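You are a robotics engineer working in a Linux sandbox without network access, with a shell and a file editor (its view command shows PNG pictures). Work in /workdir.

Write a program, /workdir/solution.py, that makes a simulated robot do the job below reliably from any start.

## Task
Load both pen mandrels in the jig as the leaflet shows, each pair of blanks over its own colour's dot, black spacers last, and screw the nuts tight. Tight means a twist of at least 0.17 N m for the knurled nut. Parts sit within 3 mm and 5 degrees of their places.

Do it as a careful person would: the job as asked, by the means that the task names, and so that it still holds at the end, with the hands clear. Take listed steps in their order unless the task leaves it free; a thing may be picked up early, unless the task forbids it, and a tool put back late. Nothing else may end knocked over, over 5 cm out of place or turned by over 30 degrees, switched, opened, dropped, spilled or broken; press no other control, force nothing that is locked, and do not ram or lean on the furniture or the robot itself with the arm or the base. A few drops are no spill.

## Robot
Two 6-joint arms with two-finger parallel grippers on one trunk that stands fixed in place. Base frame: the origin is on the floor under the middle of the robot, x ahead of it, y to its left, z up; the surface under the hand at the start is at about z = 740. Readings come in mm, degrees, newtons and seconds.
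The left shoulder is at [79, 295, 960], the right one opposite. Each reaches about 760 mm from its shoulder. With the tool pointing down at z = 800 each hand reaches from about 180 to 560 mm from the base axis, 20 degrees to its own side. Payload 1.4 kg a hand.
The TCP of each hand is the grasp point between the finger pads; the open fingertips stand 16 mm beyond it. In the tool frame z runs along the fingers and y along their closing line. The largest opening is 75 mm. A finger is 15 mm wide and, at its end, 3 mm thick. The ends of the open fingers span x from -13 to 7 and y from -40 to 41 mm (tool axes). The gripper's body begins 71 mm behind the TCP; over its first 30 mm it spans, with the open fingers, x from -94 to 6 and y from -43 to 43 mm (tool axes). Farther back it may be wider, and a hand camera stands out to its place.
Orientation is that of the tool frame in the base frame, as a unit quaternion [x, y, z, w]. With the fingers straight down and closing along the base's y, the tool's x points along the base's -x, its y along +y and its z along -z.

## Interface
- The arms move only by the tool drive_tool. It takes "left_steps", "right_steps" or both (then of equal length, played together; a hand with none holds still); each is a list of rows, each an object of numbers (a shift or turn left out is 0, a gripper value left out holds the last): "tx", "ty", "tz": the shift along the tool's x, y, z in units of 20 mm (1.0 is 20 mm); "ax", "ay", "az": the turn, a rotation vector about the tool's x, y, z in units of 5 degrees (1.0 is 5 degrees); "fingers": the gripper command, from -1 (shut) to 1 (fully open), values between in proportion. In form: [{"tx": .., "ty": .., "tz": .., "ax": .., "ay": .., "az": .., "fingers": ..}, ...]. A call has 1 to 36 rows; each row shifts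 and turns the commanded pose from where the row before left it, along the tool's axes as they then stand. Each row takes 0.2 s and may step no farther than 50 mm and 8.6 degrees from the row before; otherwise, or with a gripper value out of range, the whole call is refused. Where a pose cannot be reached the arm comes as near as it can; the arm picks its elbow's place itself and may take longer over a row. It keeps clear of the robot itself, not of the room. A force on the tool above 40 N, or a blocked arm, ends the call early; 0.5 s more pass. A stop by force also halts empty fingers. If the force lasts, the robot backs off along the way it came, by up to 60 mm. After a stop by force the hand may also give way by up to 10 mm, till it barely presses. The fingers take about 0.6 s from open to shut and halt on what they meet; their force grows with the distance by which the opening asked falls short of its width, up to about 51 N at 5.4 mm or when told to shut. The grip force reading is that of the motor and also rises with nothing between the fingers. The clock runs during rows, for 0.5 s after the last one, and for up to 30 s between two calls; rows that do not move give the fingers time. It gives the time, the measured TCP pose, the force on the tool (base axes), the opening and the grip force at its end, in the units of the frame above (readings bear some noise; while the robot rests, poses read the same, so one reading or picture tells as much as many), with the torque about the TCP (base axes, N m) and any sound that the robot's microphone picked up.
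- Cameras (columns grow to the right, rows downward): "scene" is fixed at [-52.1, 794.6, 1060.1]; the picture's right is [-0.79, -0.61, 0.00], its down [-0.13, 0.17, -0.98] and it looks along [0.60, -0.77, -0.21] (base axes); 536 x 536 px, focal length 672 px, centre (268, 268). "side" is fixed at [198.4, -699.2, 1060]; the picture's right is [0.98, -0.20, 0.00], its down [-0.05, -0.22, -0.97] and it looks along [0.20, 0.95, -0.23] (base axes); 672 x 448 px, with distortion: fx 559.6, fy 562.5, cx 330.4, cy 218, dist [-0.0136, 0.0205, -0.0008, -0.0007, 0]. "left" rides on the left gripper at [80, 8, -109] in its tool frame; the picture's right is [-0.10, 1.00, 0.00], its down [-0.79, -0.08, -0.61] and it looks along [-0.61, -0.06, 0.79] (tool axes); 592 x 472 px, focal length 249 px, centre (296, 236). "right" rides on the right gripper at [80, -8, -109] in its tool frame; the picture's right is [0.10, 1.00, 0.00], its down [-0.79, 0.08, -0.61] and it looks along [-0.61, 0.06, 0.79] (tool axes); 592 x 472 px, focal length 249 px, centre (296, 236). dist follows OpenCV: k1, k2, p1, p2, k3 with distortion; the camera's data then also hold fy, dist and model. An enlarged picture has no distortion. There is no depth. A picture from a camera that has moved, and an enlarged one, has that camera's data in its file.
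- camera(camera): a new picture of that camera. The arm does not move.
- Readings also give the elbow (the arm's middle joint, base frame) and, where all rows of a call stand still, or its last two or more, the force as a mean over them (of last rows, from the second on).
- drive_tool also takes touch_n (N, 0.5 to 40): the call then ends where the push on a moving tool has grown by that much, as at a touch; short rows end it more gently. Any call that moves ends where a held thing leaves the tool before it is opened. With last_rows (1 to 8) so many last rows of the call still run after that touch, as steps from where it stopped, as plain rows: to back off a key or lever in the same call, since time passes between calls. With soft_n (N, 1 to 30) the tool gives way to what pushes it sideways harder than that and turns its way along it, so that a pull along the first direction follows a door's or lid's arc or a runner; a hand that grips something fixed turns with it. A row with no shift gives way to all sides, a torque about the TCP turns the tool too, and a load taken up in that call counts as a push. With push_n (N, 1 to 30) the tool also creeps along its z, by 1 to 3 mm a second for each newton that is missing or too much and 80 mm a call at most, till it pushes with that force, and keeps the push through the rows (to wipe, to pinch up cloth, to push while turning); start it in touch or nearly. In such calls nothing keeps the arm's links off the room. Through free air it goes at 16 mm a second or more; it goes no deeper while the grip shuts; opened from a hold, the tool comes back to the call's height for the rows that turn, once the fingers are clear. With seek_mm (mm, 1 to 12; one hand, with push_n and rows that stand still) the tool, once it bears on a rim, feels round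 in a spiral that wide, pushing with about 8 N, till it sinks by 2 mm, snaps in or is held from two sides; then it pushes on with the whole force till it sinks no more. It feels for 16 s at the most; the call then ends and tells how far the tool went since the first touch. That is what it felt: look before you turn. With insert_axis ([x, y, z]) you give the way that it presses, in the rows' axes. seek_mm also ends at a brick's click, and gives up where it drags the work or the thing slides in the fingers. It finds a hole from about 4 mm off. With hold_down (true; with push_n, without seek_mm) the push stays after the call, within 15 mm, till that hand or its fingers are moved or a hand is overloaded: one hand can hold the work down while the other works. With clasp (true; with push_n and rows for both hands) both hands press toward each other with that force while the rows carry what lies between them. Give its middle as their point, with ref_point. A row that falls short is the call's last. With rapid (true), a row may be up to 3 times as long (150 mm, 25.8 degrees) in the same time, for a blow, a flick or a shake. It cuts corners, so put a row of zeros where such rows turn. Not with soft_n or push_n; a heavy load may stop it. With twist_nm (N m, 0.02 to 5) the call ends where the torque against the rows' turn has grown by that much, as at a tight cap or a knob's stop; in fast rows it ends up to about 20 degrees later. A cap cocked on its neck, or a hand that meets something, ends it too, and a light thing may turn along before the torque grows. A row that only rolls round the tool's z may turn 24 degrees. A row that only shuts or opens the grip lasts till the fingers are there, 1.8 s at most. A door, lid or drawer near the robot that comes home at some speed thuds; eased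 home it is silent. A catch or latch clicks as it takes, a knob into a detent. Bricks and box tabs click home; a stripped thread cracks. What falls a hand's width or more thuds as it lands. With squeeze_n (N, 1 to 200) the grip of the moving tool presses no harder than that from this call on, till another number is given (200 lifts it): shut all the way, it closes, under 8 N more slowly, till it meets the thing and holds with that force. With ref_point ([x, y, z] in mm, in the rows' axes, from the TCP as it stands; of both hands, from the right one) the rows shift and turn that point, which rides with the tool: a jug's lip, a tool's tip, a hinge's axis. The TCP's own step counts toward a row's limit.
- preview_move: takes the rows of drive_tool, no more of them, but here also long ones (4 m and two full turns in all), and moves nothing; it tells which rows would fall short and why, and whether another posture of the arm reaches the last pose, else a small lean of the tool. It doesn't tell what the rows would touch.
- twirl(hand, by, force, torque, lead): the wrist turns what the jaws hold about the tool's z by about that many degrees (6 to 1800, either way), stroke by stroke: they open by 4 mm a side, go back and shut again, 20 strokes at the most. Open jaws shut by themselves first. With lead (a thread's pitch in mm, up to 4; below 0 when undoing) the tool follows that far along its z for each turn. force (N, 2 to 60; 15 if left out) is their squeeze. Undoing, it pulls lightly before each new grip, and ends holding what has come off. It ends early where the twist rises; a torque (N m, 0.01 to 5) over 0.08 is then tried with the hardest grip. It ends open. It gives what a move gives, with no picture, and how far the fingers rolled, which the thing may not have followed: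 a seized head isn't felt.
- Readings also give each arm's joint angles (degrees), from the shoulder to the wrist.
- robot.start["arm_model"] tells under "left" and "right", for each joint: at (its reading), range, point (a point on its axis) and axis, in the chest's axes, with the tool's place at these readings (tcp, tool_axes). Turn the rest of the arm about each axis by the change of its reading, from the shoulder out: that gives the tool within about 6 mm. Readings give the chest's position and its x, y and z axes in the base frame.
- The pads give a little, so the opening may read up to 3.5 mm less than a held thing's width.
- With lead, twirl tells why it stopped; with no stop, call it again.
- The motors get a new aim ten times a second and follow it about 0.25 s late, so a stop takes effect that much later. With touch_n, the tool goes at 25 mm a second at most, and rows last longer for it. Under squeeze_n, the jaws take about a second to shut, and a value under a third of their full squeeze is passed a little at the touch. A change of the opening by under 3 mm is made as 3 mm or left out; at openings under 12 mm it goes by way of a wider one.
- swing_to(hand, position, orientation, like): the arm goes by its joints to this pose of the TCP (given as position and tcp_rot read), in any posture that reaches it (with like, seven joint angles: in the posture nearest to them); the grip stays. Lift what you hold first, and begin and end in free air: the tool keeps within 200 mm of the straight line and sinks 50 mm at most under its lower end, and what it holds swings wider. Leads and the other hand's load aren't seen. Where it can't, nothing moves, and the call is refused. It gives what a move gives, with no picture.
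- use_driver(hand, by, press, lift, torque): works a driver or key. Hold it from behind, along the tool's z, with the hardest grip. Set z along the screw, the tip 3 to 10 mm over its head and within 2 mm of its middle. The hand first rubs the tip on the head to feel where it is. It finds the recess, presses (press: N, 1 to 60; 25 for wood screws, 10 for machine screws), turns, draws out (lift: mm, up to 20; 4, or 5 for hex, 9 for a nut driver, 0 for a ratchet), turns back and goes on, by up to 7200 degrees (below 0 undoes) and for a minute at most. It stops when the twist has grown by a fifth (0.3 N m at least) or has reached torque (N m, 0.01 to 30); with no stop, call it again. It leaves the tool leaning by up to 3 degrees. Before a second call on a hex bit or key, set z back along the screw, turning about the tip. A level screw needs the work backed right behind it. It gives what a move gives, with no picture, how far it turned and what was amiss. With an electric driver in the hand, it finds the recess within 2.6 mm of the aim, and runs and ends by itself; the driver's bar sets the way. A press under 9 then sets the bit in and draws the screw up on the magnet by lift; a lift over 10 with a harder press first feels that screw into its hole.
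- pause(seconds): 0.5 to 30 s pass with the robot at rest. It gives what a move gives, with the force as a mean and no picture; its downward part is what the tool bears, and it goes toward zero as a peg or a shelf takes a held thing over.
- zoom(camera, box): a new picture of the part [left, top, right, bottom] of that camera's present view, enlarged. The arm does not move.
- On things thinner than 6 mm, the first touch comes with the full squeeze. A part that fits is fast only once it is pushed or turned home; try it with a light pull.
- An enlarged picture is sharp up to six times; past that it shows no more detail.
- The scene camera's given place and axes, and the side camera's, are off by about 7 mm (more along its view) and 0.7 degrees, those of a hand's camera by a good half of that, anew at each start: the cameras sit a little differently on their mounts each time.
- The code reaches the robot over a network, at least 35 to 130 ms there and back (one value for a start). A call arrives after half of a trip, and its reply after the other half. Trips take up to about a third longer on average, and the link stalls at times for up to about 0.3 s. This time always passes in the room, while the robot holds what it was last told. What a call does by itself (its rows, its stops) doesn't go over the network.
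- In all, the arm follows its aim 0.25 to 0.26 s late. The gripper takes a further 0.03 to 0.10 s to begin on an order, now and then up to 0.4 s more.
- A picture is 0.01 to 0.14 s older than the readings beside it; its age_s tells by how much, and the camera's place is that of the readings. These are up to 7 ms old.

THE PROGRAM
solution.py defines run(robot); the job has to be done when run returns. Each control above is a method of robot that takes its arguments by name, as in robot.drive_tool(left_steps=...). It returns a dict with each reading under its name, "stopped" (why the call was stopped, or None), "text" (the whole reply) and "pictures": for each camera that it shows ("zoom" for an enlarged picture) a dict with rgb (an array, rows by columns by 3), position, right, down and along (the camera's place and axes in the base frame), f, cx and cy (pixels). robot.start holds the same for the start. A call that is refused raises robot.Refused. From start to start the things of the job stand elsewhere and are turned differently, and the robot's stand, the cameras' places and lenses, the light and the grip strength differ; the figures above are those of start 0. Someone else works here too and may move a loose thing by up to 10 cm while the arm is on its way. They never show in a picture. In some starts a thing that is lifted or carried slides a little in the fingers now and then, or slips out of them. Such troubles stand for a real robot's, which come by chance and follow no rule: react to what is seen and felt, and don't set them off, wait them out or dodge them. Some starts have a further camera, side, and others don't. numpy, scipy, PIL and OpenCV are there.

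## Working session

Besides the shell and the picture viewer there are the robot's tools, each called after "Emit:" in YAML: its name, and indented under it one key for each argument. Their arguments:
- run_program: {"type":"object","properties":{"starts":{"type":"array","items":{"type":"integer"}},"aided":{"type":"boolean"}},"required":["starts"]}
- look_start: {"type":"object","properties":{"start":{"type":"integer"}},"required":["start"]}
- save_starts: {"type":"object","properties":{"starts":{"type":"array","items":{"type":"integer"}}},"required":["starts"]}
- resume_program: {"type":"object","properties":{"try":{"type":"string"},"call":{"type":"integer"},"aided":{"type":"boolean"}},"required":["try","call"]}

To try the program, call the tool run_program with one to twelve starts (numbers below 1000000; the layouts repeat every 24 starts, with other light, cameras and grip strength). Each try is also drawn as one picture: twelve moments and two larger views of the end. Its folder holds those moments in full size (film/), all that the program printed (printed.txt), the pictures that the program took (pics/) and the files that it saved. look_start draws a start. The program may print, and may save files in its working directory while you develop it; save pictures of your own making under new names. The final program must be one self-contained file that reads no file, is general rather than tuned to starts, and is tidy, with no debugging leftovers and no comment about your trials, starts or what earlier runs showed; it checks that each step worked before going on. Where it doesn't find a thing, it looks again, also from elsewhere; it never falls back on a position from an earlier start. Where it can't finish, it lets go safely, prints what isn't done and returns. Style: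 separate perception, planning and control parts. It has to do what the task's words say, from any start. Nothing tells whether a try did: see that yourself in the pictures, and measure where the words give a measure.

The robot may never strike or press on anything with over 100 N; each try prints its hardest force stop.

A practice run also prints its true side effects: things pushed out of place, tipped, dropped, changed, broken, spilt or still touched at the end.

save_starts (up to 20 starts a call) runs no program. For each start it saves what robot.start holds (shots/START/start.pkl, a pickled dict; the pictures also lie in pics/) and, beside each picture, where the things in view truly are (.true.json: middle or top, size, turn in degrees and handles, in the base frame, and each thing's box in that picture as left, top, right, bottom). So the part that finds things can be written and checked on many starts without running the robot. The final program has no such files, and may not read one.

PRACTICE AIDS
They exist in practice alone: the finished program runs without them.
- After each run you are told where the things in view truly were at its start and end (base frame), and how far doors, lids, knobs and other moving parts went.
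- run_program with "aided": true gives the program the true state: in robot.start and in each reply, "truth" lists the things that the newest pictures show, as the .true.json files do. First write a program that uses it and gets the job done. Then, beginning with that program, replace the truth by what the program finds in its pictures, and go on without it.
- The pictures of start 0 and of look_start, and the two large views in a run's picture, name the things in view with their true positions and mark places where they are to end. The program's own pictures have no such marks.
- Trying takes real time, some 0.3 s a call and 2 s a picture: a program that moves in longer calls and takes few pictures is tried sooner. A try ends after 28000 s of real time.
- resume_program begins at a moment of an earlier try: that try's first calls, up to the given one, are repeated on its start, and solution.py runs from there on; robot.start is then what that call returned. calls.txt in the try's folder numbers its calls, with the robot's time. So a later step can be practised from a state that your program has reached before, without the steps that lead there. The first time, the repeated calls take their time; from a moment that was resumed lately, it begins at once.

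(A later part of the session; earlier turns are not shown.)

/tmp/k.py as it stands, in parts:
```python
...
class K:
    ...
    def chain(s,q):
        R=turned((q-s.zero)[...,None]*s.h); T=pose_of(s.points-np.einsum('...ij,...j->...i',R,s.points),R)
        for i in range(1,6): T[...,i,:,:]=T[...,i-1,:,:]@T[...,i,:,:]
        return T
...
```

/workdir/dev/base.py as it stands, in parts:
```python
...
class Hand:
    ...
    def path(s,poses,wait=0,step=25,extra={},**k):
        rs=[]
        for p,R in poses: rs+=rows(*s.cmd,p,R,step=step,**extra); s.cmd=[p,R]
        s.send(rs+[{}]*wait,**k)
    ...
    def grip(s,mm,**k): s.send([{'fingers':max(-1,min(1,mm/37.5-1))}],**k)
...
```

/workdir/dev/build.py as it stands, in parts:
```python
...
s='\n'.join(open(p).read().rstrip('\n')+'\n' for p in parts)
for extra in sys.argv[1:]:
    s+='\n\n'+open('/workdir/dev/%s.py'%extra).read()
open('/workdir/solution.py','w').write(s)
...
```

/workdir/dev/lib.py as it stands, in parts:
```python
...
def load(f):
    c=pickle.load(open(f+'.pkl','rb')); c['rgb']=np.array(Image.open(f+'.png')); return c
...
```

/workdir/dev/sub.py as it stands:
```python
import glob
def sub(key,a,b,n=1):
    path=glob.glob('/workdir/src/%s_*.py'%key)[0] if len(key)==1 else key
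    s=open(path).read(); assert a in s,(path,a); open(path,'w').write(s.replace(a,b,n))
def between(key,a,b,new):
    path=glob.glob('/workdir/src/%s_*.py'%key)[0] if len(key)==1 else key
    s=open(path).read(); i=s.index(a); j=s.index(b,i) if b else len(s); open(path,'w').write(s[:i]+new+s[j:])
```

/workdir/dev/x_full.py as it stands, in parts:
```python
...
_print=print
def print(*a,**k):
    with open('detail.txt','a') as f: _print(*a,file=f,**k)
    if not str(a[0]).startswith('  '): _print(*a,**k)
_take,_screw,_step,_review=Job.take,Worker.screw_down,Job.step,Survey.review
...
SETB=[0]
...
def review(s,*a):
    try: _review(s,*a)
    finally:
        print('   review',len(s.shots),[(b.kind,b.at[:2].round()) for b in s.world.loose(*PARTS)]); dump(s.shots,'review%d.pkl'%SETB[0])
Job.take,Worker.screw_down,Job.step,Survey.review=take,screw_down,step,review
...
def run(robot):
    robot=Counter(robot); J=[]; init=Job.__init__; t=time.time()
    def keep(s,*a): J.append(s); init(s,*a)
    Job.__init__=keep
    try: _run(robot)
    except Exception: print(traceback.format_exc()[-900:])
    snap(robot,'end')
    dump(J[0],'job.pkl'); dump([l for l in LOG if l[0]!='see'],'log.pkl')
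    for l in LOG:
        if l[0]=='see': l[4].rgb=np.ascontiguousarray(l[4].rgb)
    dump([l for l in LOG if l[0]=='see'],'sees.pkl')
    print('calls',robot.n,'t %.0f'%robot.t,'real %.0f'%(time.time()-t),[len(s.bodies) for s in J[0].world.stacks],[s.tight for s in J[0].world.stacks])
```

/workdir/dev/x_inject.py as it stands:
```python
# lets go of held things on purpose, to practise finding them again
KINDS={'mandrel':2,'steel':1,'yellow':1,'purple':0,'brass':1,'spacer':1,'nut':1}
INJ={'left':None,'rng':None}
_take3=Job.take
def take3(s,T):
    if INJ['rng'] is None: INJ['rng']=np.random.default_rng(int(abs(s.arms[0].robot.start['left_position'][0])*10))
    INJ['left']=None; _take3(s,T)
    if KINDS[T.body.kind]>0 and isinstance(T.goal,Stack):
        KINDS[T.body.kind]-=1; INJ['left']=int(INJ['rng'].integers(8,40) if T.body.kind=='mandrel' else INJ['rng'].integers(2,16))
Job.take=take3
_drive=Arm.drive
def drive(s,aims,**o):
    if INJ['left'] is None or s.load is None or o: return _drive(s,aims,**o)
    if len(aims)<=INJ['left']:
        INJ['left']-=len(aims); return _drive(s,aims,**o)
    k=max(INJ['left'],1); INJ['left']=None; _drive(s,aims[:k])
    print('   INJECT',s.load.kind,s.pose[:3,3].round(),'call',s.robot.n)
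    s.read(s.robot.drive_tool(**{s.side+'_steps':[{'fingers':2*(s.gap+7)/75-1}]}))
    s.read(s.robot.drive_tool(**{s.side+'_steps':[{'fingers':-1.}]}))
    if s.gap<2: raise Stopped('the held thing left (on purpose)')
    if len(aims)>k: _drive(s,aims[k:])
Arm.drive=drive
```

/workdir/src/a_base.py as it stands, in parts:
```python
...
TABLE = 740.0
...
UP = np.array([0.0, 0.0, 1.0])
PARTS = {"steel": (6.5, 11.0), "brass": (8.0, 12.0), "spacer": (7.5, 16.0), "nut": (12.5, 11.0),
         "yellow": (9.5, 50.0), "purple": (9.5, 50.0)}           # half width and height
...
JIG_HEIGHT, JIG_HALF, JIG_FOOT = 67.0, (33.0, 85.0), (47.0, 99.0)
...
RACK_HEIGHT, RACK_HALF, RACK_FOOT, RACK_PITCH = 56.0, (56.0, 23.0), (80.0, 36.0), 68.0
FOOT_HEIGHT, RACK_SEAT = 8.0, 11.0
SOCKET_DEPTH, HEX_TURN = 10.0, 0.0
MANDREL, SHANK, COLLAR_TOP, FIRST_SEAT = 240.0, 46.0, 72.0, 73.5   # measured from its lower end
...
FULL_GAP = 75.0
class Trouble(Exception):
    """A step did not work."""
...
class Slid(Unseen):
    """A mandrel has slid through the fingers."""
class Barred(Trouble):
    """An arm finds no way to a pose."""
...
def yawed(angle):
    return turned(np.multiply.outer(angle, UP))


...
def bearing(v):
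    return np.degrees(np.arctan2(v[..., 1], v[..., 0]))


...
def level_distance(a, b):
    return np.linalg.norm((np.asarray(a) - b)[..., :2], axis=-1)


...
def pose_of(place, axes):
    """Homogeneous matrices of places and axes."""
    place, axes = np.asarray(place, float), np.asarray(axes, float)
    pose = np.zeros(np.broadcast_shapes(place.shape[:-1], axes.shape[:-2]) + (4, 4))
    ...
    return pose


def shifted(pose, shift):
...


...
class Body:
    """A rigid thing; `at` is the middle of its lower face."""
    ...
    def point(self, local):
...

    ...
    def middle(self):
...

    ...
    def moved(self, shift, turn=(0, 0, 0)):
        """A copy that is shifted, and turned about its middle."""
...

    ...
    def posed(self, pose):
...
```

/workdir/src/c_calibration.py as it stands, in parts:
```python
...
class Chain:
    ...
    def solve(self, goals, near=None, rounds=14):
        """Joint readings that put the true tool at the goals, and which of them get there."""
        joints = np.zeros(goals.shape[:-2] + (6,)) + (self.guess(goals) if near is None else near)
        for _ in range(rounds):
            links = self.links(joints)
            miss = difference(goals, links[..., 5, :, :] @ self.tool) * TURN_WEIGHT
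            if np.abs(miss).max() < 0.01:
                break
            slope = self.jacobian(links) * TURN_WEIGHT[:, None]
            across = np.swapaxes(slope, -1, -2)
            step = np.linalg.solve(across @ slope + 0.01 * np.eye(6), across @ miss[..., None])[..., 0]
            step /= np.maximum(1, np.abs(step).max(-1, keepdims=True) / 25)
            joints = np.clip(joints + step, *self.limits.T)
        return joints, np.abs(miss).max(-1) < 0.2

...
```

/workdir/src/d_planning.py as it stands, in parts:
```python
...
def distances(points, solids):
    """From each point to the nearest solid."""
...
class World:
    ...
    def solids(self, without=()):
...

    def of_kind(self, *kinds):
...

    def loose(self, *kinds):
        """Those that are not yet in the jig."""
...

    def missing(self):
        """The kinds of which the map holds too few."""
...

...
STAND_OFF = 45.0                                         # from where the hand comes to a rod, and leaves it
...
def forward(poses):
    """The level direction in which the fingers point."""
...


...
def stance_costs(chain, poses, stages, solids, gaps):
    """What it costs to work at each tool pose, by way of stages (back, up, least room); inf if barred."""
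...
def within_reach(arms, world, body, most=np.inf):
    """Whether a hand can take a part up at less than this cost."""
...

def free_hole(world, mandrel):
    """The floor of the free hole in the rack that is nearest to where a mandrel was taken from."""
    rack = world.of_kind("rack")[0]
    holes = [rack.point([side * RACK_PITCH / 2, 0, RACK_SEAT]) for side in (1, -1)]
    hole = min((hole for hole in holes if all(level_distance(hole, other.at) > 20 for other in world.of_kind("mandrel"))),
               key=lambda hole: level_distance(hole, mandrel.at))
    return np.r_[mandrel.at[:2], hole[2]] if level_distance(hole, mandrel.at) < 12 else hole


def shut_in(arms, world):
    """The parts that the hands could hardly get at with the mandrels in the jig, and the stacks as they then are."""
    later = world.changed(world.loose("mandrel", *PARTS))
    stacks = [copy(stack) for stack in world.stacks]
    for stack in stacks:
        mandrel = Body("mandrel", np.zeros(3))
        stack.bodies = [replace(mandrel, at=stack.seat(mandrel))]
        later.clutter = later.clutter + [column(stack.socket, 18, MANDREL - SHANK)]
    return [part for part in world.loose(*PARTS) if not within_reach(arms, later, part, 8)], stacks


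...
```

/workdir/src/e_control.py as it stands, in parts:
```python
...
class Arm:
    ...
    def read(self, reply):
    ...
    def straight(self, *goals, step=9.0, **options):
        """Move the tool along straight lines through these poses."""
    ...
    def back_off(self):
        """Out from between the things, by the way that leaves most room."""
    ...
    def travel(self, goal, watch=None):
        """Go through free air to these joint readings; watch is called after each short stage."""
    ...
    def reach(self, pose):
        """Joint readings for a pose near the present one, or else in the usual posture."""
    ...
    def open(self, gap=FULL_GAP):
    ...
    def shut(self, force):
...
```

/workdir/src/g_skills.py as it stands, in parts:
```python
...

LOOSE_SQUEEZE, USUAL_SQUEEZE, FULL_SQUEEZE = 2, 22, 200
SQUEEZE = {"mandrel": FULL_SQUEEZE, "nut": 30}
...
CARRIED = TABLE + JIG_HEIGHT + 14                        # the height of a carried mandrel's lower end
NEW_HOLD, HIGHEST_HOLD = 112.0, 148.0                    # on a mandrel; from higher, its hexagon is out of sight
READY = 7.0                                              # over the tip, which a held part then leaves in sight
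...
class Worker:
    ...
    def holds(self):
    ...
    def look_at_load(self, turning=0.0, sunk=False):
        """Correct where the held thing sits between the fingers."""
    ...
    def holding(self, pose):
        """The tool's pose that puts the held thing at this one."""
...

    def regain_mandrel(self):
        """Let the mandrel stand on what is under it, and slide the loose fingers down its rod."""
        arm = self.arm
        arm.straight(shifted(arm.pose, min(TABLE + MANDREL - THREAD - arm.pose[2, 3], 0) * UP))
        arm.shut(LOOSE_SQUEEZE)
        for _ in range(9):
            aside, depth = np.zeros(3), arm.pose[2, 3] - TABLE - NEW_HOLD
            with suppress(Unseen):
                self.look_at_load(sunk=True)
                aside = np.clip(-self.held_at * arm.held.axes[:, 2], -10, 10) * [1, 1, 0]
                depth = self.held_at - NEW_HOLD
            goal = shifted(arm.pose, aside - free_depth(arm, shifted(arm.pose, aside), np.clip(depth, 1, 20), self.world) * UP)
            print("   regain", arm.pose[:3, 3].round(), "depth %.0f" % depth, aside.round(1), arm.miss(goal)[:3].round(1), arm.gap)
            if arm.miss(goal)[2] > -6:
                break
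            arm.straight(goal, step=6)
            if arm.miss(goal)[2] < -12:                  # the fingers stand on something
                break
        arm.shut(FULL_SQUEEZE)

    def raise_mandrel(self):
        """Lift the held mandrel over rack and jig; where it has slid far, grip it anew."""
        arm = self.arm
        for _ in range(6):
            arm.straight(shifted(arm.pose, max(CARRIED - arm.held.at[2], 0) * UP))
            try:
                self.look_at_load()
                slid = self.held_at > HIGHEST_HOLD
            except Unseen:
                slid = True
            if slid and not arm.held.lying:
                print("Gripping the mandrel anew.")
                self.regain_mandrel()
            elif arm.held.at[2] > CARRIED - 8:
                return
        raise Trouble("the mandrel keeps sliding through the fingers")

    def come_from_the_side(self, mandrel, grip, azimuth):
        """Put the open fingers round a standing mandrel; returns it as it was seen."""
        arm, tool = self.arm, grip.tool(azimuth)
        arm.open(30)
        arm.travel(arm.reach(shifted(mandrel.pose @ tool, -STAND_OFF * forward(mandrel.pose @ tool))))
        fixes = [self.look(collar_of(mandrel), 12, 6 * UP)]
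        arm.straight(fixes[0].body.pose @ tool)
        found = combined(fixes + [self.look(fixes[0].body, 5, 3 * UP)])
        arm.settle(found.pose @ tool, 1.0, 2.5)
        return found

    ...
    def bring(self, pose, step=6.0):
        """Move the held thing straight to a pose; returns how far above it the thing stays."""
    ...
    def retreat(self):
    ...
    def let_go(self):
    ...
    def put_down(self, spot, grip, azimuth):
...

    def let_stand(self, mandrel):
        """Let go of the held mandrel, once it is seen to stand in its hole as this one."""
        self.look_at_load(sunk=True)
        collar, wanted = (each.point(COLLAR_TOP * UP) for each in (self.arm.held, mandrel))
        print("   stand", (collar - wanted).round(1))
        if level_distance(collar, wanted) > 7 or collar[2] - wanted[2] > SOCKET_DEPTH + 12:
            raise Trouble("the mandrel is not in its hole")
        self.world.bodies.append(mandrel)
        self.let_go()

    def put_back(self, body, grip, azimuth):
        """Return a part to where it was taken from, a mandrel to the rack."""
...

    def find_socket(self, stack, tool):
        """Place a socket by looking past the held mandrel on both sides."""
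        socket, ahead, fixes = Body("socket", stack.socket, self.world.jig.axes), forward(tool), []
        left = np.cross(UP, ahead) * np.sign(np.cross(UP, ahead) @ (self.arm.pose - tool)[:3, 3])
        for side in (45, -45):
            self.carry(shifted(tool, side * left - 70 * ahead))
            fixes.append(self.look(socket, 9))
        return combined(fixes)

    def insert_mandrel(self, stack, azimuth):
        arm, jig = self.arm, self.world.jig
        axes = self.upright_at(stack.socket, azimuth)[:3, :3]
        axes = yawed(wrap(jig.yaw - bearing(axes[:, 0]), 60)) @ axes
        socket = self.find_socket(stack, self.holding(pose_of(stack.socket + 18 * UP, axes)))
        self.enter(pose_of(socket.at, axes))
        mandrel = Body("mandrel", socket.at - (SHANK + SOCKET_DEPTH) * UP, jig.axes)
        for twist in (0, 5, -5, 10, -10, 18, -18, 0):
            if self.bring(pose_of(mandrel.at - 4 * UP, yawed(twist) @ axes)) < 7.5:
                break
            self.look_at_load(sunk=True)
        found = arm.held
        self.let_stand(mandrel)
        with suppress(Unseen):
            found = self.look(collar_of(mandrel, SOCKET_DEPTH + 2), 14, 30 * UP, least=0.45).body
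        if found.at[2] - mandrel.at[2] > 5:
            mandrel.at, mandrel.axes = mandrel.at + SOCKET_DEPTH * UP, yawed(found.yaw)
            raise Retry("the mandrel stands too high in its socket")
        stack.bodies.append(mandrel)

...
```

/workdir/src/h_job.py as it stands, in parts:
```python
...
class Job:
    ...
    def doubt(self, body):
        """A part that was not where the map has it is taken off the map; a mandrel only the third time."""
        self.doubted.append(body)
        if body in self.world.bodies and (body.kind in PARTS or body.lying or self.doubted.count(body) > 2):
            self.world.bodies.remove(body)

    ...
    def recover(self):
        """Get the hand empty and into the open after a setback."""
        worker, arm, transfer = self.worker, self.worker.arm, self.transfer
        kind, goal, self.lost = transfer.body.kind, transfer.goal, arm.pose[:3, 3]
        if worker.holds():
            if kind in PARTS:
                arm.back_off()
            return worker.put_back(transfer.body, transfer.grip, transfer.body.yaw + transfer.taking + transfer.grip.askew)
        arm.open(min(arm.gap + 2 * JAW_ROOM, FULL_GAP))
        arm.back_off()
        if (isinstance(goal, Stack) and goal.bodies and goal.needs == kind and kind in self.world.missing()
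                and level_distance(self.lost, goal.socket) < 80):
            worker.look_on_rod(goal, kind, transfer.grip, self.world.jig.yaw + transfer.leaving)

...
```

```bash
cd /workdir; cat > /tmp/p4.py <<'E'
import sys; sys.path.insert(0,'/workdir/dev')
from sub import *
sub('c','''        for _ in range(rounds):
            links = self.links(joints)''','''        limits = np.minimum(self.limits[:, 0], joints), np.maximum(self.limits[:, 1], joints)
        for _ in range(rounds):
            links = self.links(joints)''')
sub('c','joints = np.clip(joints + step, *self.limits.T)','joints = np.clip(joints + step, *limits)')
between('d','def free_hole(world, mandrel):','def shut_in(','''def hole_under(world, place):
    """Where a mandrel stands that has slid into a hole right under this place; None if there is no hole."""
    rack = world.of_kind("rack")[0]
    floors = ([rack.point([side * RACK_PITCH / 2, 0, RACK_SEAT]) for side in (1, -1)]
              + [stack.socket - SHANK * UP for stack in world.stacks])
    return next((floor for floor in floors if level_distance(floor, place) < 12), None)


def parking_pose(arms, arm, world):
    """The pose of the held mandrel on the nearest free spot from which it can be taken again."""
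    spots = world.spots[distances(world.spots + 8 * UP, world.solids()) > 25]
    to_tool, options = np.linalg.inv(arm.load.pose), []
    for spot in sorted(spots, key=lambda spot: level_distance(spot, arm.held.at)):
        azimuths = bearing(spot - arm.chain.points[0]) + np.array([0.0, 25, -25]) - bearing(forward(to_tool))
        poses = pose_of(spot, yawed(azimuths))
        stages = ((0, 0, 10), (0, JIG_HEIGHT + 14, 10), (STAND_OFF, 0, 10))
        costs = stance_costs(arm.chain, poses @ to_tool, stages, world.solids(), FULL_GAP / 2)
        if costs.min() < np.inf and within_reach(arms, world, arm.load.posed(poses[costs.argmin()]), 7):
            room = distances(spot[None] + 8 * UP, world.solids())[0]
            options.append((costs.min() + level_distance(spot, arm.held.at) / 40 - min(room, 60) / 10, poses[costs.argmin()]))
        if len(options) > 7:
            break
    return min(options, key=lambda option: option[0], default=(0, None))[1]


''')
sub('d','def parking_pose(arms, arm, world):','def parking_pose(arm, world):')
sub('d','within_reach(arms, world, arm.load.posed','within_reach([arm], world, arm.load.posed')
sub('g','LOOSE_SQUEEZE, USUAL_SQUEEZE, FULL_SQUEEZE = 2,','LOOSE_SQUEEZE, USUAL_SQUEEZE, FULL_SQUEEZE = 1,')
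sub('g','NEW_HOLD, HIGHEST_HOLD = 112.0, 148.0                    # on','HIGHEST_HOLD = 148.0                                     # on')
between('g','    def regain_mandrel(self):','    def come_from_the_side(','''    def raise_mandrel(self):
        """Lift the held mandrel over rack and jig."""
        arm = self.arm
        for _ in range(3):
            arm.straight(shifted(arm.pose, max(CARRIED - arm.held.at[2], 0) * UP))
            self.look_at_load()
            if self.held_at > HIGHEST_HOLD:
                break
            if arm.held.at[2] > CARRIED - 8:
                return
        raise Slid("the mandrel has slid too far in the fingers")

''')
between('g','    def let_stand(self, mandrel):','    def find_socket(','''    def stand_on_table(self, shortest):
        """Stand the held mandrel on a free spot; it may be held as low as shortest."""
        arm = self.arm
        arm.straight(shifted(arm.pose, max(CARRIED - arm.held.at[2], 0) * UP))
        pose = parking_pose(arm, self.world)
        if pose is None:
            raise Barred("there is no place to stand the mandrel on")
        arm.travel(arm.reach(self.holding(shifted(pose, (CARRIED - TABLE) * UP))))
        self.bring(shifted(pose, 10 * UP))
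        arm.shut(LOOSE_SQUEEZE)                          # lets it hang plumb
        for depth in np.arange(0, self.held_at - shortest + 17, 8):
            left = self.bring(shifted(pose, -depth * UP)) + depth
            print("   lower", depth, "%.1f" % left, arm.pose[:3, 3].round(1))
            if left > 8:
                break
        self.bring(shifted(pose, (left - depth - 2) * UP))
        return Body("mandrel", pose[:3, 3], pose[:3, :3])

    def set_mandrel_aside(self):
        """Let go of a mandrel where it stands safely, so that it can be gripped anew."""
        arm, shortest = self.arm, self.held_at
        try:
            self.look_at_load(sunk=True)
            shortest = self.held_at
            hole = hole_under(self.world, arm.held.at) if arm.held.at[2] < TABLE + RACK_HEIGHT - 15 else None
        except Unseen as trouble:                        # it may reach down to the table
            longest = np.clip(arm.pose[2, 3] - TABLE, shortest, MANDREL)
            arm.load = arm.load.moved((shortest - longest) * arm.load.axes[:, 2])
            hole = hole_under(self.world, arm.pose[:3, 3]) if isinstance(trouble, Slid) else None
        mandrel = self.stand_on_table(shortest) if hole is None else Body("mandrel", hole, yawed(arm.held.yaw))
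        self.world.bodies.append(mandrel)
        arm.open(FULL_GAP / 2)
        self.retreat()

''')
sub('g','''        found = arm.held
        self.let_stand(mandrel)
''','''        self.look_at_load(sunk=True)
        found = arm.held
        print("   stand", (found.point(COLLAR_TOP * UP) - mandrel.point(COLLAR_TOP * UP)).round(1))
        if np.linalg.norm((found.point(SHANK * UP) - mandrel.point(SHANK * UP)) / [7, 7, 2 * SOCKET_DEPTH]) > 1:
            raise Trouble("the mandrel is not in its socket")
        self.world.bodies.append(mandrel)
        self.let_go()
''')
sub('h','''        if worker.holds():
            if kind in PARTS:
                arm.back_off()
            return worker.put_back(transfer.body, transfer.grip, transfer.body.yaw + transfer.taking + transfer.grip.askew)
''','''        if worker.holds() and kind == "mandrel":
            return worker.set_mandrel_aside()
        if worker.holds():
            arm.back_off()
            return worker.put_down(transfer.body.middle * [1, 1, 0] + TABLE * UP, transfer.grip,
                                   transfer.body.yaw + transfer.taking + transfer.grip.askew)
''')
sub('h','''        """A part that was not where the map has it is taken off the map; a mandrel only the third time."""
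        self.doubted.append(body)
        if body in self.world.bodies and (body.kind in PARTS or body.lying or self.doubted.count(body) > 2):
''','''        """A thing that was not where the map has it is taken off the map; one in a hole only the third time."""
        self.doubted.append(body)
        if body in self.world.bodies and (hole_under(self.world, body.at) is None or self.doubted.count(body) > 2):
''')
sub('/workdir/dev/x_full.py',"    if not str(a[0]).startswith('  '): _print(*a,**k)","    if str(a[0]).startswith(('calls','Traceback','The job','Both')) or 'Error' in str(a[0]): _print(*a,**k)")
sub('/workdir/dev/x_full.py',"print('calls',robot.n,","print('calls',robot.n,'setbacks',SETB[0],")
sub('/workdir/dev/x_full.py',"[(b.kind,b.at[:2].round()) for b in s.world.loose(*PARTS)]","[(b.kind,b.middle.round(),b.lying,round(b.yaw),round(b.score,2)) for b in s.world.bodies[-1:]],s.world.missing()")
sub('/workdir/dev/x_inject.py',"    s.read(s.robot.drive_tool(**{s.side+'_steps':[{'fingers':2*","    if s.load.kind=='mandrel' and INJ['rng'].random()<.7: _drive(s,[aims[k-1]]*3)\n    s.read(s.robot.drive_tool(**{s.side+'_steps':[{'fingers':2*")
E
python3 /tmp/p4.py; python3 dev/build.py hooks x_full x_short x_inject; sed -n '/def deliver/,/def step/p' src/h_job.py
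```

```text
3027 lines
    def deliver(self, transfer):
        worker, goal, grip, kind = self.worker, transfer.goal, transfer.grip, transfer.body.kind
        if isinstance(goal, Body):
            return worker.put_down(goal.at, grip, goal.yaw + transfer.leaving + grip.askew)
        fit_in = {"mandrel": worker.insert_mandrel, "nut": worker.start_nut}.get(kind, worker.thread_part)
        for attempts_left in (3, 2, 1, 0):
            try:
                return fit_in(goal, self.world.jig.yaw + transfer.leaving)
            except Trouble as trouble:
                if not worker.holds():
                    raise
                if not attempts_left:
                    entry = pose_of(goal.entry(transfer.body), self.world.jig.axes)
                    self.world.mishaps.append((transfer.arm.chain, entry @ grip.tool(transfer.leaving)))
                    raise
                print(f"Trying again: {trouble}.")
            worker.raise_mandrel() if kind == "mandrel" else worker.arm.back_off()

    def recover(self):
        """Get the hand empty and into the open after a setback."""
        worker, arm, transfer = self.worker, self.worker.arm, self.transfer
        kind, goal, self.lost = transfer.body.kind, transfer.goal, arm.pose[:3, 3]
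        if worker.holds() and kind == "mandrel":
            return worker.set_mandrel_aside()
        if worker.holds():
            arm.back_off()
            return worker.put_down(transfer.body.middle * [1, 1, 0] + TABLE * UP, transfer.grip,
                                   transfer.body.yaw + transfer.taking + transfer.grip.askew)
        arm.open(min(arm.gap + 2 * JAW_ROOM, FULL_GAP))
        arm.back_off()
        if (isinstance(goal, Stack) and goal.bodies and goal.needs == kind and kind in self.world.missing()
                and level_distance(self.lost, goal.socket) < 80):
            worker.look_on_rod(goal, kind, transfer.grip, self.world.jig.yaw + transfer.leaving)

    def step(self):
```

```bash
cd /workdir && ls && wc -l src/* && cat dev/x_inject.py dev/x_short.py && ls runs | tail -8
```

```text
dev
pics
runs
shots
solution.py
src
start0
   211 src/a_base.py
   768 src/b_perception.py
   214 src/c_calibration.py
   633 src/d_planning.py
   274 src/e_control.py
   182 src/f_survey.py
   472 src/g_skills.py
   126 src/h_job.py
  2880 total
# lets go of held things on purpose, to practise finding them again
KINDS={'mandrel':2,'steel':1,'yellow':1,'purple':0,'brass':1,'spacer':1,'nut':1}
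INJ={'left':None,'rng':None}
_take3=Job.take
def take3(s,T):
    if INJ['rng'] is None: INJ['rng']=np.random.default_rng(int(abs(s.arms[0].robot.start['left_position'][0])*10))
    INJ['left']=None; _take3(s,T)
    if KINDS[T.body.kind]>0 and isinstance(T.goal,Stack):
        KINDS[T.body.kind]-=1; INJ['left']=int(INJ['rng'].integers(8,40) if T.body.kind=='mandrel' else INJ['rng'].integers(2,16))
Job.take=take3
_drive=Arm.drive
def drive(s,aims,**o):
    if INJ['left'] is None or s.load is None or o: return _drive(s,aims,**o)
    if len(aims)<=INJ['left']:
        INJ['left']-=len(aims); return _drive(s,aims,**o)
    k=max(INJ['left'],1); INJ['left']=None; _drive(s,aims[:k])
    print('   INJECT',s.load.kind,s.pose[:3,3].round(),'call',s.robot.n)
    if s.load.kind=='mandrel' and INJ['rng'].random()<.7: _drive(s,[aims[k-1]]*3)
    s.read(s.robot.drive_tool(**{s.side+'_steps':[{'fingers':2*(s.gap+7)/75-1}]}))
    s.read(s.robot.drive_tool(**{s.side+'_steps':[{'fingers':-1.}]}))
    if s.gap<2: raise Stopped('the held thing left (on purpose)')
    if len(aims)>k: _drive(s,aims[k:])
Arm.drive=drive
LEVEL=3
class Enough(Exception): pass
_step2=Job.step
def step2(s):
    if not s.worker and min(len(k.bodies) for k in s.world.stacks)>=LEVEL: raise Hopeless('enough')
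    _step2(s)
Job.step=step2
036_start8
036_start9
037_start1
037_start2
037_start3
037_start5
037_start6
037_start8
```

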